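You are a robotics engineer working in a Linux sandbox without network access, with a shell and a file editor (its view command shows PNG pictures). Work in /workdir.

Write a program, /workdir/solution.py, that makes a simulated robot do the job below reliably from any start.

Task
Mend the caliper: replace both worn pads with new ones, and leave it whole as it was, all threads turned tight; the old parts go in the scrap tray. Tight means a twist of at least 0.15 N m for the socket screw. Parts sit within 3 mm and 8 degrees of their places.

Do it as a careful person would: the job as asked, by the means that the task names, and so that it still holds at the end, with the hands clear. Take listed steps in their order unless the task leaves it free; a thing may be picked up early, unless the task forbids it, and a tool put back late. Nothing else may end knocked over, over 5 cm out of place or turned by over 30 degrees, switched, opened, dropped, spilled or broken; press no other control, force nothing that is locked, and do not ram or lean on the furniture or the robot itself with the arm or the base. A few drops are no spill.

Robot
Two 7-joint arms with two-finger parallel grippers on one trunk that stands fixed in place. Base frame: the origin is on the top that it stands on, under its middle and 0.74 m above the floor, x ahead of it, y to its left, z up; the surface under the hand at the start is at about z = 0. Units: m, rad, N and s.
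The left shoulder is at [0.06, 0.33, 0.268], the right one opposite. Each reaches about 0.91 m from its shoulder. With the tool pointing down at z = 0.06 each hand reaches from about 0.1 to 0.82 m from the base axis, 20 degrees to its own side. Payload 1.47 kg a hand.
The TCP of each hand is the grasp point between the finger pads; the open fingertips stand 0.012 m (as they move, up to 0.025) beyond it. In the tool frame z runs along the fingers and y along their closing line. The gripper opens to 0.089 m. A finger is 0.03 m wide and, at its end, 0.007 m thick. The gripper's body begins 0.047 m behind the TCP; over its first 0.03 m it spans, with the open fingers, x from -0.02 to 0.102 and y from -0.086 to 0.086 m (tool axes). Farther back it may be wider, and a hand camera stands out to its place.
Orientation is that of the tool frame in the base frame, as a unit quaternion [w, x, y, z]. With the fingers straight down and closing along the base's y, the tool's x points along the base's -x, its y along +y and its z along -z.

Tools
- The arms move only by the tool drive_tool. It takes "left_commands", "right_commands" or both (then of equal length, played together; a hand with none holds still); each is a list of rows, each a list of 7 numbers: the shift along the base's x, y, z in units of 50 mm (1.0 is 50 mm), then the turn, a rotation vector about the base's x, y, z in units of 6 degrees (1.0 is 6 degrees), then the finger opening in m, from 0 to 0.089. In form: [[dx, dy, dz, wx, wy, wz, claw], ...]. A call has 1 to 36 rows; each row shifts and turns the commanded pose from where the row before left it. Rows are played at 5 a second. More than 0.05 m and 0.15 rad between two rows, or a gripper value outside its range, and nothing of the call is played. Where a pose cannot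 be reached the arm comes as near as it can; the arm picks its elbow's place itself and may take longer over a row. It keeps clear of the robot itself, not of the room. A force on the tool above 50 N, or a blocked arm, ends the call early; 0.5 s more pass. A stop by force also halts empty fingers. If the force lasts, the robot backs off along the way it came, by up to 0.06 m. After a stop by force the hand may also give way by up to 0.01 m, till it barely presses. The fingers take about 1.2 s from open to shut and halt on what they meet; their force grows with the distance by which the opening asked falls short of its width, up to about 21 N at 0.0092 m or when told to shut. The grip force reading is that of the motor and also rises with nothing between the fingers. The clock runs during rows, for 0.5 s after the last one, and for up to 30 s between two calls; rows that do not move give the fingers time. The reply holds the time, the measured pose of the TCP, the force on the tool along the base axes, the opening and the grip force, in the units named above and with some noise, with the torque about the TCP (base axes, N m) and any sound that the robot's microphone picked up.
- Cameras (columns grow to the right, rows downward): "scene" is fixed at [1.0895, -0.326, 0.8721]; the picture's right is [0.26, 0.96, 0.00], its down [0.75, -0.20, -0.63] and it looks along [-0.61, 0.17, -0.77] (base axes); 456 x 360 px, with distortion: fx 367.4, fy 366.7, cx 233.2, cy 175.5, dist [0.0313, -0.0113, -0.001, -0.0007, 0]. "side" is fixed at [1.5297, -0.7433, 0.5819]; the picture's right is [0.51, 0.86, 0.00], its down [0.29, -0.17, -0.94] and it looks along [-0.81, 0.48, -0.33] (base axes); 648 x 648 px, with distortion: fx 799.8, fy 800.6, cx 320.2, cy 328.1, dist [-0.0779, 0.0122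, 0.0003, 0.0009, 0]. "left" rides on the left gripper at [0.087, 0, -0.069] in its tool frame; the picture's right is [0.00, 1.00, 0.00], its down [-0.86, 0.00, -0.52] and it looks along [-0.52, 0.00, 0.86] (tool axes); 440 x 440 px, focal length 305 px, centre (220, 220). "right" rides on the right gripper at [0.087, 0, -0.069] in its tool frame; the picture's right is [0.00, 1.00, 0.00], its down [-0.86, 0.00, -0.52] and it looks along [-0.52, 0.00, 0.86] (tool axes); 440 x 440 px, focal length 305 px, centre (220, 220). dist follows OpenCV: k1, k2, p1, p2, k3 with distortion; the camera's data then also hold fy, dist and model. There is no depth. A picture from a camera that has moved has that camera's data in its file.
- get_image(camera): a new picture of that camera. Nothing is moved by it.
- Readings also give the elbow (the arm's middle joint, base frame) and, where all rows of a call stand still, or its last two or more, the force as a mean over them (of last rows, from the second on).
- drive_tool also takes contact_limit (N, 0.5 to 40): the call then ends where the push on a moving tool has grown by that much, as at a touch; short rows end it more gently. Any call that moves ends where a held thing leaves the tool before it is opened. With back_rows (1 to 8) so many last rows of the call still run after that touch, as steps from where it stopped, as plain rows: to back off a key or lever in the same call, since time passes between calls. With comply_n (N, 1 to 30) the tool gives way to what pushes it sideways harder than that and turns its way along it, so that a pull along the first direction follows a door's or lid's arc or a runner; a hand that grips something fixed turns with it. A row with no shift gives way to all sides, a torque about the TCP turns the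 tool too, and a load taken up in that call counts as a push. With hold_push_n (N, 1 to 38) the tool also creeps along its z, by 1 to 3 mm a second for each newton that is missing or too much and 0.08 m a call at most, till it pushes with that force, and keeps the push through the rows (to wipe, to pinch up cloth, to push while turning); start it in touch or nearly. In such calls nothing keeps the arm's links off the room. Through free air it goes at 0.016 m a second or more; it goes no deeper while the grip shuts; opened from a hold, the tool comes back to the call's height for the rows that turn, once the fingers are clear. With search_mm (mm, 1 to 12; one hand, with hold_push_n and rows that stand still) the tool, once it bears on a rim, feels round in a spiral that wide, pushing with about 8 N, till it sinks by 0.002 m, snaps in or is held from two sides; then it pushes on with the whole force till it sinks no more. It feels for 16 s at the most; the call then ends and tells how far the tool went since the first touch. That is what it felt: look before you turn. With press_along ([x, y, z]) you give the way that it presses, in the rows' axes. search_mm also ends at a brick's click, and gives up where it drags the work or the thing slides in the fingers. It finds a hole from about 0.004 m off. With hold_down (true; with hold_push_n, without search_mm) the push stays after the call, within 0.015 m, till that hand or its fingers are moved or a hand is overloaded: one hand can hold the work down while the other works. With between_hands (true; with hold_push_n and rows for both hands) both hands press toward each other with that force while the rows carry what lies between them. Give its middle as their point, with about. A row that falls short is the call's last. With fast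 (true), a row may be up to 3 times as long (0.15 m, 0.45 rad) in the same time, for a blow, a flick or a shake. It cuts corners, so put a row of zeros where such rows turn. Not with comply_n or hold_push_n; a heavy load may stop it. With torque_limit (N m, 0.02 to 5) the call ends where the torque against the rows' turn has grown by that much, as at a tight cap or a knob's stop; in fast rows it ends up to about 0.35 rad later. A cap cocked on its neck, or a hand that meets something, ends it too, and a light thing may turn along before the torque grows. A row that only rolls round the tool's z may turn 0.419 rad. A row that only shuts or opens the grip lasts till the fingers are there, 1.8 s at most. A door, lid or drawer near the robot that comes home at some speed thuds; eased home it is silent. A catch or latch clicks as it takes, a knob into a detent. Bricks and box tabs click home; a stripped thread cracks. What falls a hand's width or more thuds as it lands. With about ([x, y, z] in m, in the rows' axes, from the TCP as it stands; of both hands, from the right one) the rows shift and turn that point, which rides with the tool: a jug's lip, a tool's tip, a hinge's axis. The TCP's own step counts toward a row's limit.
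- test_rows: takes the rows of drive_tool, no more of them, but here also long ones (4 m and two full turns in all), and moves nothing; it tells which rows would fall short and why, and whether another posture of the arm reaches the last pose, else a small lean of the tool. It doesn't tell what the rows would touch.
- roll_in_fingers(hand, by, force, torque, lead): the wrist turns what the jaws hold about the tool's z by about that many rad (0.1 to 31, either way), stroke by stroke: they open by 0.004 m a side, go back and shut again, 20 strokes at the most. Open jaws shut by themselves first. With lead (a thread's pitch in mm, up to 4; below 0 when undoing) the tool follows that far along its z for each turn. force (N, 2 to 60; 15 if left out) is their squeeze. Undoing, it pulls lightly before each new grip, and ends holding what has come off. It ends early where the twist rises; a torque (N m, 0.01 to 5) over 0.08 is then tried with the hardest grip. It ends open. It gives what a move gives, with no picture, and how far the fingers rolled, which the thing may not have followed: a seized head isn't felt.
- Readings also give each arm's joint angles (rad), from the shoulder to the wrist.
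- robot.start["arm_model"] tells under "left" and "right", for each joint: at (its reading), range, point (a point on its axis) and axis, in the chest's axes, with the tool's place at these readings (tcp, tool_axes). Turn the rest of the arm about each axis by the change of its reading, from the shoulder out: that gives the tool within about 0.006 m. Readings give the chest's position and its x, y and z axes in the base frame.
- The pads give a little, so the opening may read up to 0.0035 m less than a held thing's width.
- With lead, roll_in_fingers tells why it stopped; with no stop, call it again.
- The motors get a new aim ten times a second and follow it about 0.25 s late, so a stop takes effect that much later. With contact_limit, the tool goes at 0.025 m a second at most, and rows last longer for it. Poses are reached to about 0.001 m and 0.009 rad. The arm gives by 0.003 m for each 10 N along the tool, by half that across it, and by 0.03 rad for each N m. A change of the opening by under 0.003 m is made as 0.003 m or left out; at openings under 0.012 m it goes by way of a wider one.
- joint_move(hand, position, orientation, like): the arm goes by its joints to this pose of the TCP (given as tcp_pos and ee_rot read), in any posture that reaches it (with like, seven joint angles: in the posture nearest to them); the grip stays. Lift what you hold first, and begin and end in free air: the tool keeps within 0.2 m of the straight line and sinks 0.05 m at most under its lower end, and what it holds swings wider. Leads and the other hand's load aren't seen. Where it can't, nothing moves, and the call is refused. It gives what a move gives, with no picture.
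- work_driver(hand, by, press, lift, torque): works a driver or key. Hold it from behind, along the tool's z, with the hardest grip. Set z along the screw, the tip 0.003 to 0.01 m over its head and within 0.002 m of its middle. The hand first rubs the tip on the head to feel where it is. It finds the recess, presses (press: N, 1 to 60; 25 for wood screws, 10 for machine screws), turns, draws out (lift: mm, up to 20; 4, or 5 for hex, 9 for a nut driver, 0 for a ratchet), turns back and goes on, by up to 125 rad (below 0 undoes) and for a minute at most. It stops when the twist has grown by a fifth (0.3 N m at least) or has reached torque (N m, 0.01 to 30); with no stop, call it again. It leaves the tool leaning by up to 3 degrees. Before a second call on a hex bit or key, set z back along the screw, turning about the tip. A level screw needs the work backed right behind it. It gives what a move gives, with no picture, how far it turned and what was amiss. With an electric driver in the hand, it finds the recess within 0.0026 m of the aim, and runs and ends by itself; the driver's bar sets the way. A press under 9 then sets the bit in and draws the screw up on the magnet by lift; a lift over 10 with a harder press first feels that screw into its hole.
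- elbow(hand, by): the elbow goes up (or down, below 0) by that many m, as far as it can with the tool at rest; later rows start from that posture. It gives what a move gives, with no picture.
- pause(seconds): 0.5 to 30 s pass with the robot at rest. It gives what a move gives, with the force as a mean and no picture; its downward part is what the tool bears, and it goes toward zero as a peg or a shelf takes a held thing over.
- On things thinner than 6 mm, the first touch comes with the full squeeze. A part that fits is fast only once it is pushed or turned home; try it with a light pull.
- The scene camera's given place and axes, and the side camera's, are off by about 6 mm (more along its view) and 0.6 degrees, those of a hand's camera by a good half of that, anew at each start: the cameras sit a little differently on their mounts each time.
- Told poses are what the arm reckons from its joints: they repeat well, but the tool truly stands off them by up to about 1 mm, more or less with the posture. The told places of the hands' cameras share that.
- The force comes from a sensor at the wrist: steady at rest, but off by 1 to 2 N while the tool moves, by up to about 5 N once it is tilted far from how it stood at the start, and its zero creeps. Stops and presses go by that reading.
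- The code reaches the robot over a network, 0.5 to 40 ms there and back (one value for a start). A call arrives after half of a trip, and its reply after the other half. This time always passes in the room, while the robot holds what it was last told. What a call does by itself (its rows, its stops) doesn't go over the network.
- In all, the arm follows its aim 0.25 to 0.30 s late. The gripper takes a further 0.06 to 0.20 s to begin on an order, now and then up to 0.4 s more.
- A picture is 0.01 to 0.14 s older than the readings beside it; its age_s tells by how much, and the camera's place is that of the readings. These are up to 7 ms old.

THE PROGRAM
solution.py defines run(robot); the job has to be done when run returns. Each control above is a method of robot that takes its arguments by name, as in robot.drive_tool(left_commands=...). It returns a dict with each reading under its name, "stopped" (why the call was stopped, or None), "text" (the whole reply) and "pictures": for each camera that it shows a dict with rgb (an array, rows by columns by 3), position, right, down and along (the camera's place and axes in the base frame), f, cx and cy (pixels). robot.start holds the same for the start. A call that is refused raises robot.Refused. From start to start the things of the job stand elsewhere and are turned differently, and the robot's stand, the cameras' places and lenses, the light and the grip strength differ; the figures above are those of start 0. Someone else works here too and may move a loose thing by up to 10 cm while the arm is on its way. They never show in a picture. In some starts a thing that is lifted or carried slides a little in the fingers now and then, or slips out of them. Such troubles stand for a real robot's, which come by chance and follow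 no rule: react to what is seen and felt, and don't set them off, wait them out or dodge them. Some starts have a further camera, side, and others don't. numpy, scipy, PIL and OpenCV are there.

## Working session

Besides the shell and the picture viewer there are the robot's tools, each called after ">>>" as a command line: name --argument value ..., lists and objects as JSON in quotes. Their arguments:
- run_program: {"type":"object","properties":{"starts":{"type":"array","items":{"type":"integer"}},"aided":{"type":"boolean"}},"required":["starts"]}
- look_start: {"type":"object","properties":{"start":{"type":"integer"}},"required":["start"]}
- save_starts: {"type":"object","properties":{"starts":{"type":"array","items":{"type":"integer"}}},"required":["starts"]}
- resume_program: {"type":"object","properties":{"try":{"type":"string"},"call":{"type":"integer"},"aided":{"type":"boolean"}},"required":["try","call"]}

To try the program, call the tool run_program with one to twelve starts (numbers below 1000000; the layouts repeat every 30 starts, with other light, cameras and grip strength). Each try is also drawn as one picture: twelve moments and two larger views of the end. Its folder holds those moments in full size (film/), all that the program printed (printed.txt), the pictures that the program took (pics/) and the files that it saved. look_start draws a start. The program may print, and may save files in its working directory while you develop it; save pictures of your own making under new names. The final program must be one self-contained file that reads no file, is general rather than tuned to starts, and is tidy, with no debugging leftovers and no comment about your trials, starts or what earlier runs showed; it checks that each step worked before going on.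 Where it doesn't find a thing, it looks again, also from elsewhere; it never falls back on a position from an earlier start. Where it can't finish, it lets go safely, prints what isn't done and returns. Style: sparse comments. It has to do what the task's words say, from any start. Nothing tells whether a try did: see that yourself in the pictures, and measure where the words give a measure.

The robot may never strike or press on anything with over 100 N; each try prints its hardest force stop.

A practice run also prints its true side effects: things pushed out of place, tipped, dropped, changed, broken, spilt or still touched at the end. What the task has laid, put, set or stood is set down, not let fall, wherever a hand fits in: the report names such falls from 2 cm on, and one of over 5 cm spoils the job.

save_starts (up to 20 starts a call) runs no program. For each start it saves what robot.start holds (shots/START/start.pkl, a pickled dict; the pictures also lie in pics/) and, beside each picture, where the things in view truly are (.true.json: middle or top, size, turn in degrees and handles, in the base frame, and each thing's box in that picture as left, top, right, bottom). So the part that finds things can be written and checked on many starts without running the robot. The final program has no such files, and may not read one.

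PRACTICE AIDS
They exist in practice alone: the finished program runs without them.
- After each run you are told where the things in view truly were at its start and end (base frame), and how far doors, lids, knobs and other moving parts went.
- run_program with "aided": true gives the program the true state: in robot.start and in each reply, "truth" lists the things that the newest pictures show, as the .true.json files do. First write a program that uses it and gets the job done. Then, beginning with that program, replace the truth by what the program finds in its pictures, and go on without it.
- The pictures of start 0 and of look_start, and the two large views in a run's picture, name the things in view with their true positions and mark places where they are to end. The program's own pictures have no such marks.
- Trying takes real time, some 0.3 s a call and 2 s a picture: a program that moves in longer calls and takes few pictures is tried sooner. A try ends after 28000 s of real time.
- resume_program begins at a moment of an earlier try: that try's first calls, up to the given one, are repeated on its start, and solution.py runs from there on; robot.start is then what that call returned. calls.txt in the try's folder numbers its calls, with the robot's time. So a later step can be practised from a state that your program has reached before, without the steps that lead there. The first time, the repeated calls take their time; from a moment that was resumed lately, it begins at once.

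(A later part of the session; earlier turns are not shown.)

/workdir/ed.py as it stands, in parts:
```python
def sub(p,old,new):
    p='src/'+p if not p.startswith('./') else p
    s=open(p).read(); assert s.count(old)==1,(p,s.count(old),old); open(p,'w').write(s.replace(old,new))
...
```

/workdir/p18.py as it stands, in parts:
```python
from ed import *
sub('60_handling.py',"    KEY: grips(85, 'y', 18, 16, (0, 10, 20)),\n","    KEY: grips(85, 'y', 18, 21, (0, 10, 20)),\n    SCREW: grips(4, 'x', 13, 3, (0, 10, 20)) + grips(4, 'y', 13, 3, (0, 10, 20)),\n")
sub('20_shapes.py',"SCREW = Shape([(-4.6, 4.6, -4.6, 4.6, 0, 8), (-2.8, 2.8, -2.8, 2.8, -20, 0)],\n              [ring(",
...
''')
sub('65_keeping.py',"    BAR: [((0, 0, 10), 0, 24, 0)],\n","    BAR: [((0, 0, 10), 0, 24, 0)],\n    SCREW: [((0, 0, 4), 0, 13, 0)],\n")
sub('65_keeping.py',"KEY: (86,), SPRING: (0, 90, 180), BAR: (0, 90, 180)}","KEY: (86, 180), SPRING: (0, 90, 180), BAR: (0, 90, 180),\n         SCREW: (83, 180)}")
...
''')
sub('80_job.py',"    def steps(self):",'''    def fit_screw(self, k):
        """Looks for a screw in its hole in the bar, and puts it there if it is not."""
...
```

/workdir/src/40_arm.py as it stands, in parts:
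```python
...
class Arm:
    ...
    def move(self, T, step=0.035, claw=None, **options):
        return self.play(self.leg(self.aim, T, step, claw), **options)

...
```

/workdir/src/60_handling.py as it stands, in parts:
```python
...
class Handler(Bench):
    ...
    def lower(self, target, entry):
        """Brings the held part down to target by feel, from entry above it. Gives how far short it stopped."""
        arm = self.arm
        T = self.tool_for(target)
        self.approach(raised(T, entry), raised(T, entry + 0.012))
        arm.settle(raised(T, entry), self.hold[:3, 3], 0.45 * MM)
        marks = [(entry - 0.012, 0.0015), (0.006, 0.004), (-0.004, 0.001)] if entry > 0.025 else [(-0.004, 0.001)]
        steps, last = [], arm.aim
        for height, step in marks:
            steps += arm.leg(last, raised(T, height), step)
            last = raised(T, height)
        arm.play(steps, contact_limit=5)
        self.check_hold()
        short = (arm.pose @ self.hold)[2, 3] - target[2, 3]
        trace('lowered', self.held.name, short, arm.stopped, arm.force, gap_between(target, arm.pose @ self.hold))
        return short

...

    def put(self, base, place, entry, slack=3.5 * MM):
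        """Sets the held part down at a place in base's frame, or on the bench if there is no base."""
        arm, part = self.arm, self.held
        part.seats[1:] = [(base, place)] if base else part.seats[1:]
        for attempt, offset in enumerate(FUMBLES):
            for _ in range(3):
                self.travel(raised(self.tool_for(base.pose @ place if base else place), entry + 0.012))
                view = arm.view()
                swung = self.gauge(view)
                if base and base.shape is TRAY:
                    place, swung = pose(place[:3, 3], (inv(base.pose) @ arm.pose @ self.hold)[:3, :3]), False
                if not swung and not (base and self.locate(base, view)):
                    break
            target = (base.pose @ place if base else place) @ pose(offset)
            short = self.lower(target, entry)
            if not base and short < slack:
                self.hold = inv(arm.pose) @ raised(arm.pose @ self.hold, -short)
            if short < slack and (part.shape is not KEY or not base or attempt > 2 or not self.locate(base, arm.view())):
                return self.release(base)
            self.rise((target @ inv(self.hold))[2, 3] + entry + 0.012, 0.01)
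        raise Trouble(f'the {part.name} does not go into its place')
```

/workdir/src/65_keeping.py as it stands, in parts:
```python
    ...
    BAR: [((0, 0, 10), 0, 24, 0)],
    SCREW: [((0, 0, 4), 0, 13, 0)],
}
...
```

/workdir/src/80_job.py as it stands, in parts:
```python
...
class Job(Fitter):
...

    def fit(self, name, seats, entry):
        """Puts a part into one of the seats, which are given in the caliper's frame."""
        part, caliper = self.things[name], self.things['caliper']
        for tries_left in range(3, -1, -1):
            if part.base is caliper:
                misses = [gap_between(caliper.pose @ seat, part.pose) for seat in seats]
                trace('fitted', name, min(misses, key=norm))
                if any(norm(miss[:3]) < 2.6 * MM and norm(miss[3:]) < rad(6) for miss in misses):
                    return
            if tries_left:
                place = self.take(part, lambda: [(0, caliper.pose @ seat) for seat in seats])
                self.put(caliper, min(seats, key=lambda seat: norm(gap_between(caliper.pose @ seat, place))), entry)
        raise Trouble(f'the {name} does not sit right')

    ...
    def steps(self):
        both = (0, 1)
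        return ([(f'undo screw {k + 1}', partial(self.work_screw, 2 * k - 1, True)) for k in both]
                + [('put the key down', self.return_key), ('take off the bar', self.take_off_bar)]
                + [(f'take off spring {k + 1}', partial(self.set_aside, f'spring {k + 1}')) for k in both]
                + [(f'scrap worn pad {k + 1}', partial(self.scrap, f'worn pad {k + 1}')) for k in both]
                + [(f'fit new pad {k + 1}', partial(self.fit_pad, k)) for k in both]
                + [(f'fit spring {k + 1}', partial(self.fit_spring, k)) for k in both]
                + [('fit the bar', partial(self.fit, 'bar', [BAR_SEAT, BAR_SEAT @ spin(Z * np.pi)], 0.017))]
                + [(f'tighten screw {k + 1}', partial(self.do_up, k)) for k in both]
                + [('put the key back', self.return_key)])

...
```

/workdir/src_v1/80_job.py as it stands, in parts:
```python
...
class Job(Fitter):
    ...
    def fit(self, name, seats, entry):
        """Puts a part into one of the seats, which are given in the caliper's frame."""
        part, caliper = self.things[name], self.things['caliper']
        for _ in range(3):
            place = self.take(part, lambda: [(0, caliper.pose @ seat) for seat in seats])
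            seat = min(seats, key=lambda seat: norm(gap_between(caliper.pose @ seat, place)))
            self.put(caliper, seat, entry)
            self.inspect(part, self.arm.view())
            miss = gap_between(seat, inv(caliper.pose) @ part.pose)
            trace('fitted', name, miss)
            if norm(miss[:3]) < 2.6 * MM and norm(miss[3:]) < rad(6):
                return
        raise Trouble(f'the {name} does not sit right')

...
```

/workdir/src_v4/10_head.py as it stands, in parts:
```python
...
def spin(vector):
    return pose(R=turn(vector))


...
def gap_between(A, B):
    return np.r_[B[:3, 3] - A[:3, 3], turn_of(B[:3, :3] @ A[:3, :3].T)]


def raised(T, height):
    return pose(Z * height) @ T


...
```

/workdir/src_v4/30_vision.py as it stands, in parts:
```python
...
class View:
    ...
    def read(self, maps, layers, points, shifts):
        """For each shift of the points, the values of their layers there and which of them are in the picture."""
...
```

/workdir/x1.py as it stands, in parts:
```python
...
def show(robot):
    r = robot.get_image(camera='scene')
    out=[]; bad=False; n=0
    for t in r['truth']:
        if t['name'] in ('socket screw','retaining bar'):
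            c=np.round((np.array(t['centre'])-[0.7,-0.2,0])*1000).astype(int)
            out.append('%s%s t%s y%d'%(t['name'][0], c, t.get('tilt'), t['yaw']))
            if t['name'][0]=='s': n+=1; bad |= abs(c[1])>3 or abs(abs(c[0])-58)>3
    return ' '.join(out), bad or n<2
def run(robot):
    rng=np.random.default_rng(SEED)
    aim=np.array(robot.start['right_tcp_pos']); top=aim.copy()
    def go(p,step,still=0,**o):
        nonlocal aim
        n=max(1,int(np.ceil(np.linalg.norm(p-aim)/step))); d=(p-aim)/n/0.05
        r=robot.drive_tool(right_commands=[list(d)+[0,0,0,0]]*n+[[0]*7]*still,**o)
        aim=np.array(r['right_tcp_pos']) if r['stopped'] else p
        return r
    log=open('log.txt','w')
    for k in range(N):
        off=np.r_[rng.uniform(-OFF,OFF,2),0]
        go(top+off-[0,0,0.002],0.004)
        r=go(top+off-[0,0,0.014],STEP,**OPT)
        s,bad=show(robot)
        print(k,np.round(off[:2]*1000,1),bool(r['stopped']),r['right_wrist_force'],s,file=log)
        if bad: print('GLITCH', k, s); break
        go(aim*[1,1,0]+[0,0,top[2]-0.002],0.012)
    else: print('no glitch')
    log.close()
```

```bash
cd /workdir && cat runs/038_start149/log.txt | cut -c1-150
```

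```text
0 [0.  0.6] False [0.0, 0.0, -3.1] r[  0   0 121] t0 y90 s[ 58   0 122] t0 y-45 s[-58   0 122] t0 y-99
1 [-0.5  0.6] False [0.6, -0.4, -2.8] r[  0   0 121] t1 y90 s[ 58   0 122] t0 y-20 s[-58   0 122] t0 y-99
2 [-0.3 -0.1] False [-0.1, -0.2, -2.3] r[  0  -1 122] t1 y90 s[ 58   0 122] t0 y-25 s[-58   0 122] t0 y-76
3 [ 0.5 -0.1] False [0.1, -0.1, -3.1] r[  1   0 121] t1 y90 s[ 58   0 122] t0 y-29 s[-58   0 122] t0 y-59
4 [ 0.1 -0.7] False [-0.1, 0.6, -2.7] r[  0  -1 121] t1 y90 s[ 58   0 122] t0 y-34 s[-58   0 122] t0 y-59
5 [0.4 0.1] False [0.2, -0.2, -2.7] r[  0   0 121] t0 y90 s[ 58   0 122] t0 y-30 s[-58   0 122] t0 y-81
6 [-0.2  0.4] False [0.6, 0.0, -2.4] r[  0   1 121] t2 y89 s[ 58   0 122] t0 y-31 s[-58   1 122] t0 y-76
7 [-0.3 -0.1] False [0.3, -0.4, -2.4] r[  0   0 120] t1 y89 s[ 58   0 122] t0 y-31 s[-58   0 122] t0 y-35
8 [-0.5 -0.1] False [1.7, 0.3, -1.7] r[  0   0 121] t1 y90 s[ 58   0 122] t0 y-84 s[-58   0 122] t0 y-36
9 [-0.4 -0.3] False [1.3, 0.1, -3.1] r[  0   0 120] t1 y90 s[ 58   0 122] t0 y-84 s[-58   0 122] t0 y-36
10 [ 0.4 -0.3] False [-1.2, -0.1, -1.4] r[  0   0 119] t1 y90 s[ 58   0 122] t0 y-65 s[-58   0 122] t0 y53
11 [-0.   0.7] False [-0.2, -1.1, -1.4] r[  1   0 119] t1 y90 s[ 58   0 122] t0 y-64 s[-58   0 122] t0 y39
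12 [0.6 0.3] False [0.7, 0.3, -2.3] r[  0   0 119] t0 y90 s[ 58   0 122] t0 y-79 s[-58   0 122] t0 y43
13 [ 0.1 -0.3] False [-3.4, -1.2, -1.5] r[  1   0 122] t1 y90 s[ 58   0 122] t0 y-78 s[-58   0 122] t0 y43
14 [-0.5  0.7] False [0.7, -0.5, -0.3] r[  0   0 120] t1 y90 s[ 58   0 122] t0 y-81 s[-58   0 122] t0 y43
15 [ 0.  -0.5] False [-3.4, 0.2, -2.0] r[  1   0 123] t0 y90 s[ 58   0 122] t0 y-81 s[-58   0 122] t0 y43
16 [0.2 0.4] False [-2.0, -0.6, -0.3] r[  0   0 119] t0 y90 s[ 58   0 122] t0 y-64 s[-58   0 122] t0 y37
17 [0.2 0.6] False [-2.0, -0.7, -1.3] r[  0   0 119] t0 y90 s[ 58   0 122] t0 y-70 s[-58   0 122] t0 y28
18 [-0.6  0. ] False [0.3, -0.5, -3.3] r[  0   0 119] t0 y90 s[ 58   0 122] t0 y-71 s[-58   0 122] t0 y32
19 [-0.1 -0.6] False [-5.1, -0.9, 0.7] r[  0   0 120] t1 y90 s[ 58   0 122] t0 y-77 s[-58   0 122] t0 y33
20 [0.2 0.5] False [-0.1, -0.8, 1.8] r[  0   0 120] t1 y90 s[ 58   0 122] t0 y-53 s[-58   0 122] t0 y-174
21 [ 0.1 -0.3] False [1.4, -0.7, 1.0] r[  0   0 120] t1 y90 s[ 58   0 122] t0 y-55 s[-58   0 122] t0 y166
22 [0.5 0. ] False [-0.3, -0.8, -1.0] r[  0   0 119] t0 y90 s[ 58   0 122] t0 y-45 s[-58   0 122] t0 y166
23 [0.  0.4] False [1.3, -1.4, 3.3] r[ -1   0 119] t0 y90 s[ 58   0 122] t0 y-38 s[-58   0 122] t0 y170
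24 [-0.5  0.4] False [0.3, -2.2, 3.5] r[ -1   0 119] t0 y90 s[ 58   0 122] t0 y-38 s[-58   0 122] t0 y170
25 [0.3 0.4] False [0.5, -2.0, 2.3] r[ -1   0 119] t0 y90 s[ 58   0 122] t0 y-38 s[-58   0 122] t0 y170
26 [-0.4  0.4] False [3.2, -1.4, 0.8] r[ -1   0 119] t0 y90 s[ 58   0 122] t0 y-38 s[-58   0 122] t0 y170
27 [-0.4 -0.6] False [0.4, -2.1, 2.9] r[ -1   0 119] t0 y90 s[ 58   0 122] t0 y-38 s[-58   0 122] t0 y170
28 [0.5 0.5] False [0.6, -2.7, 0.9] r[  0   0 119] t0 y90 s[ 58   0 122] t0 y-38 s[-58   0 122] t0 y170
29 [ 0.5 -0. ] False [1.2, -1.7, 1.0] r[  0   0 119] t0 y90 s[ 58   0 122] t0 y-38 s[-58   0 122] t0 y170
30 [-0.3 -0.7] False [2.9, 0.3, 0.9] r[ -1   0 119] t0 y90 s[ 58   0 122] t0 y-38 s[-58   0 122] t0 y170
31 [0.2 0.3] False [1.3, -1.8, 1.9] r[ -1   0 119] t0 y90 s[ 58   0 122] t0 y-38 s[-58   0 122] t0 y170
32 [ 0.5 -0.3] False [1.2, -0.9, 2.0] r[ -1   0 119] t0 y90 s[ 58   0 122] t0 y-38 s[-58   0 122] t0 y170
33 [-0.4  0.2] False [3.4, -0.9, -0.6] r[ -1   0 119] t0 y90 s[ 58   0 122] t0 y-38 s[-58   0 122] t0 y170
34 [0.4 0.6] False [1.1, -2.7, -0.3] r[ -1   0 119] t0 y90 s[ 58   0 122] t0 y-38 s[-58   0 122] t0 y165
35 [-0.5 -0. ] False [3.4, -1.0, -0.5] r[ -1   0 119] t0 y90 s[ 57   0 122] t0 y-41 s[-59   0 122] t0 y175
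36 [ 0.6 -0.1] False [-1.3, -0.2, -2.5] r[  0   0 120] t0 y90 s[ 58   0 122] t0 y-38 s[-58   0 122] t0 y176
37 [ 0.1 -0.7] False [0.3, 0.4, -2.5] r[  0   0 120] t1 y90 s[ 57   0 122] t0 y-26 s[-59   0 122] t0 y-175
38 [0.2 0.6] False [0.6, -0.5, -1.7] r[  0   0 120] t1 y90 s[ 58   0 122] t0 y-35 s[-58   0 122] t0 y-175
39 [0.5 0.5] False [0.4, -0.4, -2.7] r[  0   0 120] t0 y90 s[ 58   0 122] t0 y-15 s[-58   0 122] t0 y-176
```

```bash
cd /workdir && python3 - <<'EOF'
s=open('x1.py').read()
s=s.replace("    return ' '.join(out), bad or n<2","    return ' '.join(out), bad or n<2, [t['centre'][2] for t in r['truth'] if t['name']=='retaining bar'][0]")
s=s.replace("s,bad=show(robot)","s,bad,z=show(robot); top[2]+=0.5*((0.121-z)-(top[2]-0.014-r['right_tcp_pos'][2]))")
open('x1.py','w').write(s)
EOF
(echo "SEED=2;N=30;OFF=0.0007;STEP=0.001;OPT={'contact_limit':5}"; cat x1.py) > solution.py
```

```text
(no output)
```

>>> resume_program --try "032_start149" --call 467 --aided true

```text
start 149: the program ran to its end; ended at 1068 s after 120 calls; force stops 0; side effects: cal bar is still touched; picture: runs/039_start149/film.png
truly, at the start (base frame, m): new brake pad middle [0.7, -0.548, 0.04], turned 53.0 degrees; pad spring middle [0.724, -0.2, 0.099], turned 90.0 degrees; new brake pad middle [0.661, -0.519, 0.04], turned 53.0 degrees; pad spring middle [0.676, -0.2, 0.099], turned 90.0 degrees; retaining bar middle [0.7, -0.2, 0.119], turned 90.0 degrees; socket screw middle [0.758, -0.2, 0.114], turned 90.0 degrees; socket screw middle [0.642, -0.2, 0.114], turned 90.0 degrees; worn pad middle [0.722, -0.2, 0.072], turned 90.0 degrees; worn pad middle [0.678, -0.2, 0.072], turned -90.0 degrees; scrap tray top [0.675, 0.083, 0.004], turned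 96.0 degrees; leaflet middle [0.424, -0.192, 0.133], turned 86.0 degrees; hex key middle [0.471, -0.54, 0.054], turned 177.0 degrees; key holder middle [0.472, -0.506, 0.018], turned 87.0 degrees; brake caliper middle [0.7, -0.2, 0.072], turned 90.0 degrees; pad holder middle [0.682, -0.534, 0.013], turned 53.0 degrees
truly, at the end (base frame, m): new brake pad middle [0.719, -0.201, 0.072], turned 90.0 degrees; pad spring middle [0.723, -0.201, 0.099], turned 90.0 degrees; new brake pad middle [0.68, -0.2, 0.072], turned -90.0 degrees; pad spring middle [0.677, -0.199, 0.099], turned 90.0 degrees; retaining bar middle [0.698, -0.201, 0.132], turned 90.0 degrees; socket screw middle [0.757, -0.201, 0.122], turned -68.0 degrees; socket screw middle [0.64, -0.201, 0.133], turned -79.0 degrees; worn pad middle [0.671, 0.118, 0.009], turned -174.0 degrees; worn pad middle [0.678, 0.052, 0.009], turned 6.0 degrees; scrap tray top [0.675, 0.083, 0.004], turned 96.0 degrees; brake caliper middle [0.7, -0.201, 0.072], turned 90.0 degrees; leaflet middle [0.424, -0.192, 0.133], turned 86.0 degrees; scrap tray middle [0.675, 0.083, 0.015], turned 96.0 degrees; pad holder middle [0.681, -0.534, 0.013], turned 53.0 degrees; key holder middle [0.469, -0.505, 0.018], turned 85.0 degrees; hex key middle [0.465, -0.539, 0.054], turned 175.0 degrees
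no glitch
```

```bash
cd /workdir && cat runs/039_start149/log.txt | cut -c1-150; (echo "SEED=3;N=30;OFF=0.0009;STEP=0.02;OPT={}"; cat x1.py) > solution.py
```

```text
0 [-0.3 -0.3] False [0.2, -0.2, -2.8] r[  0  -1 121] t0 y90 s[ 58   0 122] t0 y-44 s[-58   0 122] t0 y-112
1 [ 0.4 -0.6] False [-3.0, -0.8, 0.2] r[  1   0 123] t0 y90 s[ 58   0 122] t0 y-43 s[-58  -1 122] t0 y-111
2 [0.1 0.3] False [0.2, -0.4, -3.1] r[  0   0 120] t0 y90 s[ 58   0 122] t0 y-23 s[-58   0 122] t0 y-80
3 [-0.4 -0.6] False [0.9, 0.0, -2.9] r[  0   0 121] t0 y90 s[ 58   0 122] t0 y-22 s[-58  -1 122] t0 y-77
4 [-0.3  0.2] False [1.5, -0.2, -2.8] r[  0   0 122] t0 y90 s[ 58   0 122] t0 y-22 s[-58  -1 122] t0 y-76
5 [ 0.1 -0.5] False [0.3, -0.3, -2.8] r[  0   0 122] t1 y90 s[ 58   0 122] t0 y-23 s[-58  -1 122] t0 y-35
6 [-0.1  0.2] False [0.3, -0.5, -2.7] r[  0   1 123] t0 y90 s[ 58   0 122] t0 y-36 s[-58   0 122] t0 y-53
7 [-0.1  0.2] False [0.1, -0.2, -3.2] r[  0   0 122] t0 y90 s[ 58   0 122] t0 y-46 s[-58   0 122] t0 y-55
8 [0.7 0.3] True [0.2, 0.4, -5.2] r[ -1   0 125] t1 y90 s[ 58   0 122] t0 y-45 s[-58   0 122] t0 y-54
9 [-0.2 -0.4] False [0.4, -0.1, -3.2] r[  0  -1 121] t1 y90 s[ 58  -1 122] t0 y-41 s[-58   0 122] t0 y-67
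10 [-0.2  0. ] False [0.1, -0.5, -3.0] r[  0  -1 122] t0 y90 s[ 58   0 122] t0 y-77 s[-58  -1 122] t0 y-62
11 [0.5 0.4] False [0.4, -0.1, -3.0] r[  0   0 123] t0 y90 s[ 58   0 122] t0 y-72 s[-58  -1 122] t0 y-68
12 [-0.3  0.6] False [0.4, 0.2, -2.7] r[  0   0 124] t4 y90 s[ 58   0 122] t0 y-75 s[-57   0 124] t4 y-68
13 [-0.   0.3] False [0.3, 0.2, -3.0] r[  0   0 123] t4 y90 s[ 58  -1 122] t0 y-75 s[-59  -1 123] t4 y-79
14 [-0.5 -0.6] False [0.1, -0.2, -2.7] r[  0  -1 124] t5 y90 s[ 58  -1 122] t0 y-75 s[-59  -1 125] t5 y-79
15 [-0.4  0.5] True [0.6, -0.9, -2.1] r[  0   0 125] t6 y90 s[ 58  -1 122] t0 y-75 s[-59   0 127] t6 y-80
16 [0.3 0.5] True [0.8, -0.6, -1.6] r[  0   0 125] t5 y90 s[ 58  -1 122] t0 y-75 s[-58   0 126] t5 y-80
17 [ 0.2 -0.1] True [0.9, -0.5, -1.6] r[  0   0 125] t5 y90 s[ 58  -1 122] t0 y-75 s[-59   0 126] t5 y-80
18 [0.  0.1] True [0.0, -0.3, -0.8] r[  0   0 125] t5 y90 s[ 58  -1 122] t0 y-75 s[-59   0 126] t5 y-80
19 [ 0.5 -0.1] True [-0.3, -0.6, -1.0] r[  0   0 125] t5 y90 s[ 58  -1 122] t0 y-75 s[-59   0 127] t5 y-80
20 [0.5 0.2] True [-0.2, -0.2, -0.6] r[  0   0 125] t5 y90 s[ 58  -1 122] t0 y-75 s[-59   0 126] t5 y-80
21 [ 0.5 -0. ] True [0.5, 0.0, -1.8] r[  0   0 125] t5 y90 s[ 58  -1 122] t0 y-75 s[-58   0 126] t5 y-80
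22 [ 0.3 -0.2] True [-0.3, -0.1, -0.6] r[ -1   0 125] t5 y90 s[ 57  -1 122] t0 y-68 s[-59   0 126] t5 y-80
23 [ 0.  -0.4] True [0.9, 0.1, -1.8] r[  0  -1 125] t5 y90 s[ 57  -1 122] t0 y-66 s[-59  -1 126] t5 y-80
24 [-0.6 -0.6] True [0.6, 0.1, -0.9] r[ -1  -1 125] t5 y90 s[ 57  -1 122] t0 y-66 s[-59  -1 126] t5 y-80
25 [ 0.3 -0.1] True [1.0, 0.0, -2.1] r[  0   0 125] t5 y90 s[ 57  -1 122] t0 y-68 s[-59   0 126] t5 y-79
26 [0.6 0.5] True [1.1, -1.2, -1.4] r[  0   0 125] t5 y90 s[ 58   0 122] t0 y-68 s[-58   1 126] t5 y-80
27 [-0.2  0.7] True [0.9, -0.4, -1.9] r[ -1   0 125] t5 y90 s[ 57  -1 122] t0 y-69 s[-59   1 126] t5 y-80
28 [0.1 0.4] True [-0.1, -0.6, -0.8] r[  0   0 125] t5 y90 s[ 57   0 122] t0 y-76 s[-58   1 126] t5 y-80
29 [-0.1 -0.4] True [0.2, -0.5, -0.8] r[ -1  -1 125] t5 y90 s[ 57  -1 122] t0 y-76 s[-59  -1 126] t5 y-79
```

>>> resume_program --try "032_start149" --call 467 --aided true

```text
start 149: the program ran to its end; ended at 991 s after 119 calls; force stops 0; side effects: cal bar is still touched; picture: runs/040_start149/film.png
truly, at the start (base frame, m): new brake pad middle [0.7, -0.548, 0.04], turned 53.0 degrees; pad spring middle [0.724, -0.2, 0.099], turned 90.0 degrees; new brake pad middle [0.661, -0.519, 0.04], turned 53.0 degrees; pad spring middle [0.676, -0.2, 0.099], turned 90.0 degrees; retaining bar middle [0.7, -0.2, 0.119], turned 90.0 degrees; socket screw middle [0.758, -0.2, 0.114], turned 90.0 degrees; socket screw middle [0.642, -0.2, 0.114], turned 90.0 degrees; worn pad middle [0.722, -0.2, 0.072], turned 90.0 degrees; worn pad middle [0.678, -0.2, 0.072], turned -90.0 degrees; scrap tray top [0.675, 0.083, 0.004], turned 96.0 degrees; leaflet middle [0.424, -0.192, 0.133], turned 86.0 degrees; hex key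 middle [0.471, -0.54, 0.054], turned 177.0 degrees; key holder middle [0.472, -0.506, 0.018], turned 87.0 degrees; brake caliper middle [0.7, -0.2, 0.072], turned 90.0 degrees; pad holder middle [0.682, -0.534, 0.013], turned 53.0 degrees
truly, at the end (base frame, m): new brake pad middle [0.719, -0.2, 0.072], turned 90.0 degrees; pad spring middle [0.723, -0.2, 0.099], turned 90.0 degrees; new brake pad middle [0.68, -0.2, 0.072], turned -90.0 degrees; pad spring middle [0.675, -0.2, 0.099], turned 90.0 degrees; retaining bar middle [0.7, -0.2, 0.122], turned 90.0 degrees; socket screw middle [0.757, -0.2, 0.122], turned -58.0 degrees; socket screw middle [0.636, -0.203, 0.123], turned 49.0 degrees; worn pad middle [0.671, 0.118, 0.009], turned -174.0 degrees; worn pad middle [0.678, 0.052, 0.009], turned 6.0 degrees; scrap tray top [0.675, 0.083, 0.004], turned 96.0 degrees; brake caliper middle [0.699, -0.2, 0.072], turned 90.0 degrees; leaflet middle [0.424, -0.192, 0.133], turned 86.0 degrees; scrap tray middle [0.675, 0.083, 0.015], turned 96.0 degrees; pad holder middle [0.681, -0.534, 0.013], turned 53.0 degrees; key holder middle [0.469, -0.505, 0.018], turned 85.0 degrees; hex key middle [0.465, -0.539, 0.054], turned 175.0 degrees
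GLITCH 29 r[  0   0 122] t3 y90 s[ 57   0 122] t0 y-58 s[-64  -3 123] t3 y49
```

```bash
cd /workdir && cat runs/040_start149/log.txt | cut -c1-150
```

```text
0 [-0.7 -0.5] False [0.1, 0.1, -2.8] r[ -1  -1 121] t0 y90 s[ 58   0 122] t0 y-38 s[-58   0 122] t0 y-95
1 [0.5 0.1] False [-0.7, -0.3, -2.5] r[  0   0 122] t0 y90 s[ 58   0 122] t0 y-38 s[-58   0 122] t0 y-95
2 [-0.7 -0.1] False [-0.8, -0.6, -0.3] r[ -1  -1 120] t1 y90 s[ 58   0 122] t0 y-38 s[-58   0 122] t0 y-99
3 [-0.  -0.6] False [0.4, -0.4, -2.5] r[  0  -1 120] t1 y90 s[ 58   0 122] t0 y-57 s[-58   0 122] t0 y-111
4 [ 0.4 -0.7] False [0.3, 0.4, -2.4] r[  0  -1 120] t0 y90 s[ 58   0 122] t0 y-59 s[-58   0 122] t0 y-118
5 [-0.2  0. ] False [3.6, 0.0, 0.0] r[ -1   0 122] t1 y90 s[ 58   0 122] t0 y-58 s[-58   0 122] t0 y-114
6 [-0.1  0.2] False [2.6, 0.2, -0.7] r[ -1   0 122] t0 y90 s[ 57   0 122] t0 y-58 s[-59   0 122] t0 y-114
7 [0.4 0.8] False [1.7, -0.7, -3.0] r[ -1   0 121] t0 y90 s[ 57   0 122] t0 y-58 s[-59   0 122] t0 y-114
8 [-0.4  0.3] False [3.1, 0.5, -1.2] r[ -1   0 122] t0 y90 s[ 57   0 122] t0 y-58 s[-58   0 122] t0 y-113
9 [ 0.4 -0.4] False [2.0, 0.1, -1.6] r[ -1   0 122] t1 y90 s[ 57   0 122] t0 y-58 s[-58   0 122] t0 y-113
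10 [-0.9  0.9] False [3.3, -0.6, -2.6] r[ -2   0 121] t2 y90 s[ 57   0 122] t0 y-58 s[-59   0 122] t0 y-111
11 [-0.4 -0.3] False [3.7, 0.5, -3.1] r[ -2   0 121] t2 y90 s[ 57   0 122] t0 y-58 s[-59   0 122] t0 y-111
12 [0.7 0.2] False [0.2, -0.3, -2.4] r[ -1   0 121] t2 y90 s[ 57   0 122] t0 y-58 s[-59   0 122] t0 y-110
13 [-0.1  0.5] False [2.0, -0.3, -2.1] r[ -1   1 122] t0 y90 s[ 58   0 122] t0 y-59 s[-58   0 122] t0 y-69
14 [-0.8  0.4] False [3.2, 0.7, -1.4] r[ -2   0 122] t1 y90 s[ 58   0 122] t0 y-58 s[-58   0 122] t0 y-72
15 [-0.2 -0.7] False [2.7, 1.0, -1.2] r[ -2   0 122] t1 y90 s[ 57   0 122] t0 y-58 s[-59   0 122] t0 y-71
16 [0.3 0.8] False [0.7, 0.0, -2.1] r[ -1   0 121] t2 y90 s[ 57   0 122] t0 y-59 s[-59   0 122] t0 y-71
17 [-0.5  0.2] False [2.3, 0.3, -2.3] r[ -2   0 121] t2 y90 s[ 57   0 122] t0 y-59 s[-59   0 122] t0 y-74
18 [-0.4  0.4] False [2.8, -0.1, -1.4] r[ -1   0 121] t1 y90 s[ 57   0 122] t0 y-59 s[-59   0 122] t0 y-74
19 [ 0.4 -0.5] False [0.9, 0.6, -1.9] r[ -1   0 121] t1 y90 s[ 57   0 122] t0 y-58 s[-59   0 122] t0 y-75
20 [0.6 0.3] False [0.4, 0.3, -2.9] r[ -1   0 121] t1 y90 s[ 57   0 122] t0 y-58 s[-59   0 122] t0 y-83
21 [0.3 0.6] False [1.3, -0.3, -0.4] r[  0   1 121] t2 y90 s[ 57   0 122] t0 y-59 s[-59   0 122] t0 y-138
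22 [-0.1  0.5] False [1.3, -0.1, -1.5] r[ -1   0 120] t2 y90 s[ 57   0 122] t0 y-59 s[-59   0 122] t0 y-136
23 [ 0.7 -0.7] False [1.0, 1.0, -2.1] r[ -1   0 120] t1 y90 s[ 57   0 122] t0 y-58 s[-59   0 122] t0 y-139
24 [ 0.6 -0.2] False [0.1, 0.3, -2.0] r[ -1   0 121] t2 y90 s[ 57   0 122] t0 y-58 s[-59   0 122] t0 y-139
25 [-0.  -0.6] False [2.0, 1.1, -0.9] r[ -1   0 121] t2 y90 s[ 57   0 122] t0 y-58 s[-59   0 122] t0 y-139
26 [ 0.4 -0.4] False [0.4, 0.6, -1.5] r[ -1   0 119] t1 y90 s[ 57   0 122] t0 y-58 s[-58   0 122] t0 y-139
27 [ 0.7 -0.4] False [0.4, -0.2, -2.9] r[  0   0 119] t0 y90 s[ 57   0 122] t0 y-58 s[-59   0 122] t0 y34
28 [ 0.1 -0.2] False [-2.5, -0.2, -1.1] r[  1   0 124] t1 y90 s[ 57   0 122] t0 y-58 s[-59   0 122] t0 y34
29 [ 0.2 -0.5] False [0.3, -0.2, -1.1] r[  0   0 122] t3 y90 s[ 57   0 122] t0 y-58 s[-64  -3 123] t3 y49
```

```bash
cd /workdir && cp -r src src_v5 && cat > p19.py <<'EOF'
from ed import *
sub('60_handling.py', """        marks = [(entry""", """        if self.held.shape is BAR and target[2, 3] > 0.1:
            # the loose screws tug at the bar as they find their holes, so it passes that height briskly
            arm.move(raised(T, 0.0035))
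        marks = [(entry""")
sub('60_handling.py', """            if not base and short < slack:
""", """            if short < slack and (not base or part.shape is BAR):
""")
sub('80_job.py', "def fit(self, name, seats, entry):", "def fit(self, name, seats, entry, slack=3.5 * MM):")
sub('80_job.py', """                self.put(caliper, min(seats, key=lambda seat: norm(gap_between(caliper.pose @ seat, place))), entry)
""", """                seat = min(seats, key=lambda seat: norm(gap_between(caliper.pose @ seat, place)))
                self.put(caliper, seat, entry, slack)
""")
sub('80_job.py', "BAR_SEAT @ spin(Z * np.pi)], 0.017))]", "BAR_SEAT @ spin(Z * np.pi)], 0.02, 0.005))]")
sub('60_handling.py', "def put(self, base, place, entry, slack=3.5 * MM):", "def put(self, base, place, entry, slack):")
sub('65_keeping.py', "    SCREW: [((0, 0, 4), 0, 13, 0)],", "    SCREW: [((0, 0, 4), 0, 13, 0), ((0, 0, 4), 1, 13, 0), ((0, 0, -15), 0, 8, 3), ((0, 0, -15), 1, 8, 3)],")
EOF
python3 p19.py; cat e6.py; grep -n "put(" src/*.py; tail -30 runs/032_start125/printed.txt | cut -c1-200; ls runs/032_start125/*.pkl runs/032_start149/*.pkl
```

```text
_put = Handler.put
def put(self, base, place, entry, slack=3.5 * MM):
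    k = _LAST.get('step'); arm = self.arm
    if DROPS.get(k):
        frac = DROPS[k].pop(0)
        T = raised(self.tool_for(base.pose @ place if base else place), entry + 0.012)
        A, B, last = self.route(T, arm.opening)
        arm.move(A)
        if B is not None and frac > 0:
            mid = arm.joints + (last - arm.joints) * frac
            arm.jump(arm.chain(mid)[0], mid)
        trace('FORCED DROP', self.held.name, (arm.pose @ self.hold)[:3, 3])
        arm.grip(self.grasp.claw); arm.grip(0); arm.opening = 0
        self.check_hold()
    return _put(self, base, place, entry, slack)
Handler.put = put
def run(robot): dev_run(robot, STOP)
src/60_handling.py:245:    def put(self, base, place, entry, slack):
src/65_keeping.py:102:                self.put(base, to_base @ place, entry, 0.008 if base else 0.014)
src/80_job.py:23:            self.put(None, self.take(part, lambda: self.free_places(part)), 0.02, 0.008)
src/80_job.py:38:        self.put(tray, inv(tray.pose) @ place, 0.045, 0.03)
src/80_job.py:57:                self.put(caliper, seat, entry, slack)
[883 1750s] locate key 0.5617 [ -0.9  -2.    0.6   1.3   3.6 -20.4]
[885 1751s] locate key 0.5676 [ -1.9  -0.   -0.1  -3.8   3.3 -12.5]
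[888 1756s] gripped 0.0704 [-0.1  0.2  0.1 -0.1  1.3 -2.3] [-0.68  0.4   0.84]
[891 1759s]      TRUE hex key [0.339, -0.118, 0.138] -132.0 [0.07, 0.018, 0.095]
[891 1759s] gauge wide 0 0.4717 0.6271 [ -5.9   5.5   3.9 -15.  -13.9  -1.3]
[891 1759s] gauge key 0.6271 [ -8.   -0.1   3.9  -1.1 -20.4  -1.4] 0.0704
[891 1759s] SLID
[894 1765s]      TRUE hex key [0.724, -0.494, 0.133] 49.0 [0.07, 0.018, 0.095]
[894 1765s] gauge wide -76 0.5726 0.6598 [-61.3  52.7  51.8 836.2 978.8  -2.3]
[894 1765s] gauge key 0.6598 [   80.9     0.3    51.8     6.5 -1287.4    -0.1] 0.0704
[894 1765s] SLID
[894 1765s] set_down there is no room to set the key down as it is held
[895 1767s] TROUBLE there is no room to set the key down
[895 1767s] TROUBLE there is no room to set the key down
[895 1767s] TROUBLE there is no room to set the key down
Traceback (most recent call last):
  File "solution.py", line 1826, in dev_run
    trace('=====', k, name); _LAST['step'] = k; job.attempt(step); save_state(job, k + 1)
                                                ~~~~~~~~~~~^^^^^^
  File "solution.py", line 1735, in attempt
    self.recover()
    ~~~~~~~~~~~~^^
  File "solution.py", line 1449, in recover
    self.bring_home(part)
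    ~~~~~~~~~~~~~~~^^^^^^
  File "solution.py", line 1347, in bring_home
    raise Trouble(f'there is no room to set the {part.name} down')
<run_path>.Trouble: there is no room to set the key down

[896 1767s]      TRUE hex key [0.724, -0.494, 0.199] 49.0 [0.07, 0.018, 0.095]
runs/032_start125/state_021.pkl
runs/032_start125/state_279.pkl
runs/032_start125/state_418.pkl
runs/032_start125/state_426.pkl
runs/032_start149/state_022.pkl
runs/032_start149/state_153.pkl
runs/032_start149/state_293.pkl
runs/032_start149/state_304.pkl
runs/032_start149/state_319.pkl
runs/032_start149/state_334.pkl
runs/032_start149/state_349.pkl
runs/032_start149/state_366.pkl
runs/032_start149/state_385.pkl
runs/032_start149/state_401.pkl
runs/032_start149/state_422.pkl
runs/032_start149/state_439.pkl
runs/032_start149/state_455.pkl
runs/032_start149/state_477.pkl
runs/032_start149/state_605.pkl
```

```bash
cd /workdir && grep -E "TROUBLE|hunt|TRUE hex key|take key" runs/032_start149/printed.txt | tail -40 | cut -c1-200; echo; grep -E "TROUBLE|hunt|take key" runs/032_start125/printed.txt | tail -30 | cut -c1-200; grep -h "slipped out" runs/*/printed.txt | wc -l;  grep "slipped out" runs/*/printed.txt | cut -c1-150
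```

```text
[1124 2131s] take key 0.018 [-0.34  0.   -0.94] [ 0.4542 -0.5296  0.0068]
[1126 2135s]      TRUE hex key [0.453, -0.532, 0.054] -12.0 [0.07, 0.018, 0.095]
[1136 2149s]      TRUE hex key [0.674, -0.201, 0.194] 119.0 [0.07, 0.018, 0.095]
[1152 2193s]      TRUE hex key [0.673, -0.199, 0.198] 120.0 [0.07, 0.018, 0.095]
[1164 2217s] TROUBLE a screw could not be turned tight
[1167 2222s]      TRUE hex key [0.446, -0.531, 0.104] -13.0 [0.07, 0.018, 0.095]
[1169 2222s]      TRUE hex key [0.45, -0.532, 0.103] -13.0 [0.07, 0.018, 0.095]
[1173 2228s]      TRUE hex key [0.578, -0.36, 0.057] 18.0 [0.07, 0.018, 0.095]
[1177 2236s] TROUBLE the key had to be left to tip over
[1181 2242s]      TRUE hex key [0.57, -0.339, 0.009] 8.0 [0.07, 0.018, 0.095]
[1191 2257s] hunt key 1.5055 0.7437 None [ 0.5693 -0.3391  0.0059] [[0.99, 0.15, 0.0], [-0.01, 0.07, 1.0], [0.15, -0.99, 0.07]]
[1191 2257s] take key 0.07 [ 0.   -0.83 -0.56] [ 0.4517 -0.5283  0.005 ]
[1201 2272s]      TRUE hex key [0.569, -0.338, 0.098] 8.0 [0.07, 0.018, 0.095]
[1204 2278s]      TRUE hex key [0.451, -0.528, 0.101] 167.0 [0.07, 0.018, 0.095]
[1207 2284s]      TRUE hex key [0.451, -0.531, 0.054] 168.0 [0.07, 0.018, 0.095]
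[1209 2287s] take key 0.018 [-0.34  0.   -0.94] [ 0.4522 -0.5274  0.0061]
[1212 2294s]      TRUE hex key [0.451, -0.53, 0.054] 168.0 [0.07, 0.018, 0.095]
[1222 2309s] TROUBLE the key has slipped out of the fingers
[1224 2313s] TROUBLE the arm fell short of its place
[1227 2315s]      TRUE hex key [0.695, -0.364, 0.012] -70.0 [0.07, 0.018, 0.095]
[1237 2329s] hunt key 1.6337 0.823 None [ 0.6952 -0.3629  0.0079] [[-0.34, 0.94, 0.0], [-0.07, -0.02, 1.0], [0.94, 0.34, 0.07]]
[1237 2329s] take key 0.07 [-0.   -1.   -0.07] [ 0.5618 -0.3741  0.0033]
[1248 2343s]      TRUE hex key [0.695, -0.364, 0.099] -70.0 [0.07, 0.018, 0.095]
[1250 2346s]      TRUE hex key [0.581, -0.421, 0.039] 171.0 [0.07, 0.018, 0.095]
[1254 2356s] take key 0.07 [-0.   -0.38 -0.93] [ 0.452  -0.5281  0.0047]
[1256 2362s]      TRUE hex key [0.58, -0.421, 0.009] 172.0 [0.07, 0.018, 0.095]
[1264 2371s]      TRUE hex key [0.58, -0.42, 0.099] 172.0 [0.07, 0.018, 0.095]
[1267 2380s]      TRUE hex key [0.45, -0.532, 0.102] -13.0 [0.07, 0.018, 0.095]
[1271 2386s]      TRUE hex key [0.451, -0.531, 0.054] -13.0 [0.07, 0.018, 0.095]
[1273 2389s] take key 0.018 [-0.34  0.   -0.94] [ 0.4515 -0.5267  0.0094]
[1276 2395s]      TRUE hex key [0.451, -0.527, 0.054] -13.0 [0.07, 0.018, 0.095]
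[1283 2404s] TROUBLE the key has slipped out of the fingers
[1287 2408s]      TRUE hex key [0.324, -0.551, 0.048] 172.0 [0.07, 0.018, 0.095]
[1297 2425s] hunt key 0.8577 0.3125 None [ 0.3185 -0.5861  0.0071] [[-0.99, 0.14, -0.0], [-0.01, -0.07, 1.0], [0.14, 0.99, 0.07]]
[1309 2443s] hunt key 0.8419 0.3282 None [ 0.3286 -0.5153  0.0069] [[0.99, -0.13, -0.0], [0.01, 0.07, 1.0], [-0.13, -0.99, 0.07]]
[1321 2464s] hunt key 0.8848 0.3356 None [ 0.3176 -0.5857  0.007 ] [[-0.99, 0.16, -0.0], [-0.01, -0.07, 1.0], [0.16, 0.98, 0.07]]
[1346 2506s] hunt key 0.8462 0.3148 None [ 0.3179 -0.5865  0.0069] [[-0.99, 0.16, 0.0], [-0.01, -0.07, 1.0], [0.16, 0.99, 0.07]]
[1366 2535s] TROUBLE the key is lost
    self.hunt(part)
  File "solution.py", line 1429, in hunt

[483 1126s] TROUBLE the key has slipped out of the fingers
[496 1144s] hunt key 1.0805 0.4212 None [ 0.5795 -0.3328  0.0072] [[1.0, -0.06, 0.0], [0.0, 0.07, 1.0], [-0.06, -1.0, 0.07]]
[496 1144s] take key 0.07 [-0.   -0.69 -0.72] [ 0.7499 -0.5176  0.0081]
[531 1197s] TROUBLE the key had to be left to tip over
[545 1216s] hunt key 0.969 0.4047 None [ 0.3662 -0.141   0.0072] [[-0.67, -0.75, 0.0], [0.05, -0.05, 1.0], [-0.74, 0.66, 0.07]]
[557 1236s] hunt key 0.8436 0.337 None [ 0.3128 -0.0936  0.0059] [[0.68, 0.74, -0.0], [-0.05, 0.05, 1.0], [0.73, -0.68, 0.07]]
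[575 1267s] hunt key 0.9854 0.399 None [ 0.314  -0.0951  0.0072] [[0.67, 0.74, -0.0], [-0.05, 0.05, 1.0], [0.74, -0.67, 0.07]]
[599 1307s] hunt key 0.8317 0.2925 None [ 0.312  -0.0953  0.0065] [[0.65, 0.76, -0.0], [-0.05, 0.05, 1.0], [0.76, -0.64, 0.07]]
[611 1324s] take key 0.07 [ 0.   -0.69 -0.72] [ 0.7499 -0.5176  0.0081]
[621 1340s] TROUBLE the key is not where it was
[634 1357s] hunt key 0.9004 0.3783 None [ 0.3673 -0.1419  0.0065] [[-0.67, -0.74, -0.0], [0.05, -0.05, 1.0], [-0.74, 0.67, 0.07]]
[652 1385s] hunt key 1.0096 0.4261 None [ 0.3655 -0.1414  0.0073] [[-0.67, -0.75, 0.0], [0.05, -0.05, 1.0], [-0.74, 0.66, 0.07]]
[670 1416s] hunt key 0.8462 0.3248 None [ 0.3666 -0.1425  0.0065] [[-0.67, -0.74, -0.0], [0.05, -0.05, 1.0], [-0.74, 0.67, 0.07]]
[695 1456s] hunt key 0.9154 0.3651 None [ 0.3657 -0.1417  0.0073] [[-0.67, -0.74, 0.0], [0.05, -0.05, 1.0], [-0.74, 0.67, 0.07]]
[701 1465s] take key 0.07 [-0.   -0.69 -0.72] [ 0.7499 -0.5176  0.0081]
[711 1478s] TROUBLE the key is not where it was
[724 1496s] hunt key 0.9251 0.3853 None [ 0.3663 -0.142   0.0076] [[-0.67, -0.74, -0.0], [0.05, -0.05, 1.0], [-0.74, 0.67, 0.07]]
[736 1515s] hunt key 0.8864 0.3626 None [ 0.3118 -0.0942  0.0064] [[0.65, 0.76, 0.0], [-0.05, 0.04, 1.0], [0.76, -0.65, 0.07]]
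[754 1542s] hunt key 0.9255 0.3876 None [ 0.3128 -0.0943  0.006 ] [[0.67, 0.74, 0.0], [-0.05, 0.05, 1.0], [0.74, -0.67, 0.07]]
[778 1582s] hunt key 0.9808 0.4029 None [ 0.3136 -0.095   0.0071] [[0.67, 0.74, 0.0], [-0.05, 0.05, 1.0], [0.74, -0.67, 0.07]]
[790 1601s] take key 0.07 [-0.   -0.69 -0.72] [ 0.7499 -0.5176  0.0081]
[800 1620s] TROUBLE the key is not where it was
[813 1637s] hunt key 0.9087 0.3877 None [ 0.3672 -0.1422  0.007 ] [[-0.68, -0.74, -0.0], [0.05, -0.05, 1.0], [-0.73, 0.67, 0.07]]
[831 1666s] hunt key 1.0194 0.4346 None [ 0.366  -0.1414  0.0075] [[-0.67, -0.74, 0.0], [0.05, -0.05, 1.0], [-0.74, 0.67, 0.07]]
[849 1697s] hunt key 0.8321 0.2991 None [ 0.3666 -0.1419  0.0063] [[-0.67, -0.75, -0.0], [0.05, -0.05, 1.0], [-0.74, 0.66, 0.07]]
[874 1736s] hunt key 0.9067 0.3704 None [ 0.3652 -0.1434  0.0069] [[-0.7, -0.72, 0.0], [0.05, -0.05, 1.0], [-0.72, 0.69, 0.07]]
[880 1744s] take key 0.07 [-0.   -0.83 -0.56] [ 0.7499 -0.5176  0.0081]
[895 1767s] TROUBLE there is no room to set the key down
[895 1767s] TROUBLE there is no room to set the key down
[895 1767s] TROUBLE there is no room to set the key down
28
runs/019_start82/printed.txt:    raise Trouble(f'the {self.held.name} has slipped out of the fingers')
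runs/019_start82/printed.txt:<run_path>.Trouble: the new pad 1 has slipped out of the fingers
runs/021_start112/printed.txt:[94 172s] TROUBLE the key has slipped out of the fingers
runs/021_start112/printed.txt:[278 471s] TROUBLE the worn pad 2 has slipped out of the fingers
runs/022_start112/printed.txt:[279 468s] TROUBLE the worn pad 2 has slipped out of the fingers
runs/022_start112/printed.txt:[320 533s] TROUBLE the new pad 1 has slipped out of the fingers
runs/022_start112/printed.txt:[561 842s] TROUBLE the new pad 1 has slipped out of the fingers
runs/022_start112/printed.txt:    self.lose(part, 'has slipped out of the fingers')
runs/022_start112/printed.txt:<run_path>.Trouble: the new pad 1 has slipped out of the fingers
runs/023_start112/printed.txt:[322 535s] TROUBLE the new pad 1 has slipped out of the fingers
runs/024_start112/printed.txt:[318 530s] TROUBLE the new pad 1 has slipped out of the fingers
runs/024_start112/printed.txt:[406 641s] TROUBLE the new pad 2 has slipped out of the fingers
runs/025_start112/printed.txt:[410 644s] TROUBLE the new pad 2 has slipped out of the fingers
runs/025_start112/printed.txt:[497 778s] TROUBLE the spring 1 has slipped out of the fingers
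runs/026_start111/printed.txt:[120 251s] set_down the key has slipped out of the fingers
runs/026_start111/printed.txt:[120 251s] TROUBLE the key has slipped out of the fingers
runs/026_start111/printed.txt:[181 345s] TROUBLE the spring 1 has slipped out of the fingers
runs/028_start121/printed.txt:[232 406s] TROUBLE the bar has slipped out of the fingers
runs/030_start134/printed.txt:[384 928s] TROUBLE the bar has slipped out of the fingers
runs/030_start134/printed.txt:[413 972s] TROUBLE the bar has slipped out of the fingers
runs/030_start134/printed.txt:[441 1012s] TROUBLE the bar has slipped out of the fingers
runs/030_start134/printed.txt:[470 1056s] TROUBLE the bar has slipped out of the fingers
runs/030_start134/printed.txt:[499 1102s] TROUBLE the bar has slipped out of the fingers
runs/030_start134/printed.txt:[527 1141s] TROUBLE the bar has slipped out of the fingers
runs/030_start134/printed.txt:[557 1188s] TROUBLE the bar has slipped out of the fingers
runs/032_start125/printed.txt:[483 1126s] TROUBLE the key has slipped out of the fingers
runs/032_start149/printed.txt:[1222 2309s] TROUBLE the key has slipped out of the fingers
runs/032_start149/printed.txt:[1283 2404s] TROUBLE the key has slipped out of the fingers
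```

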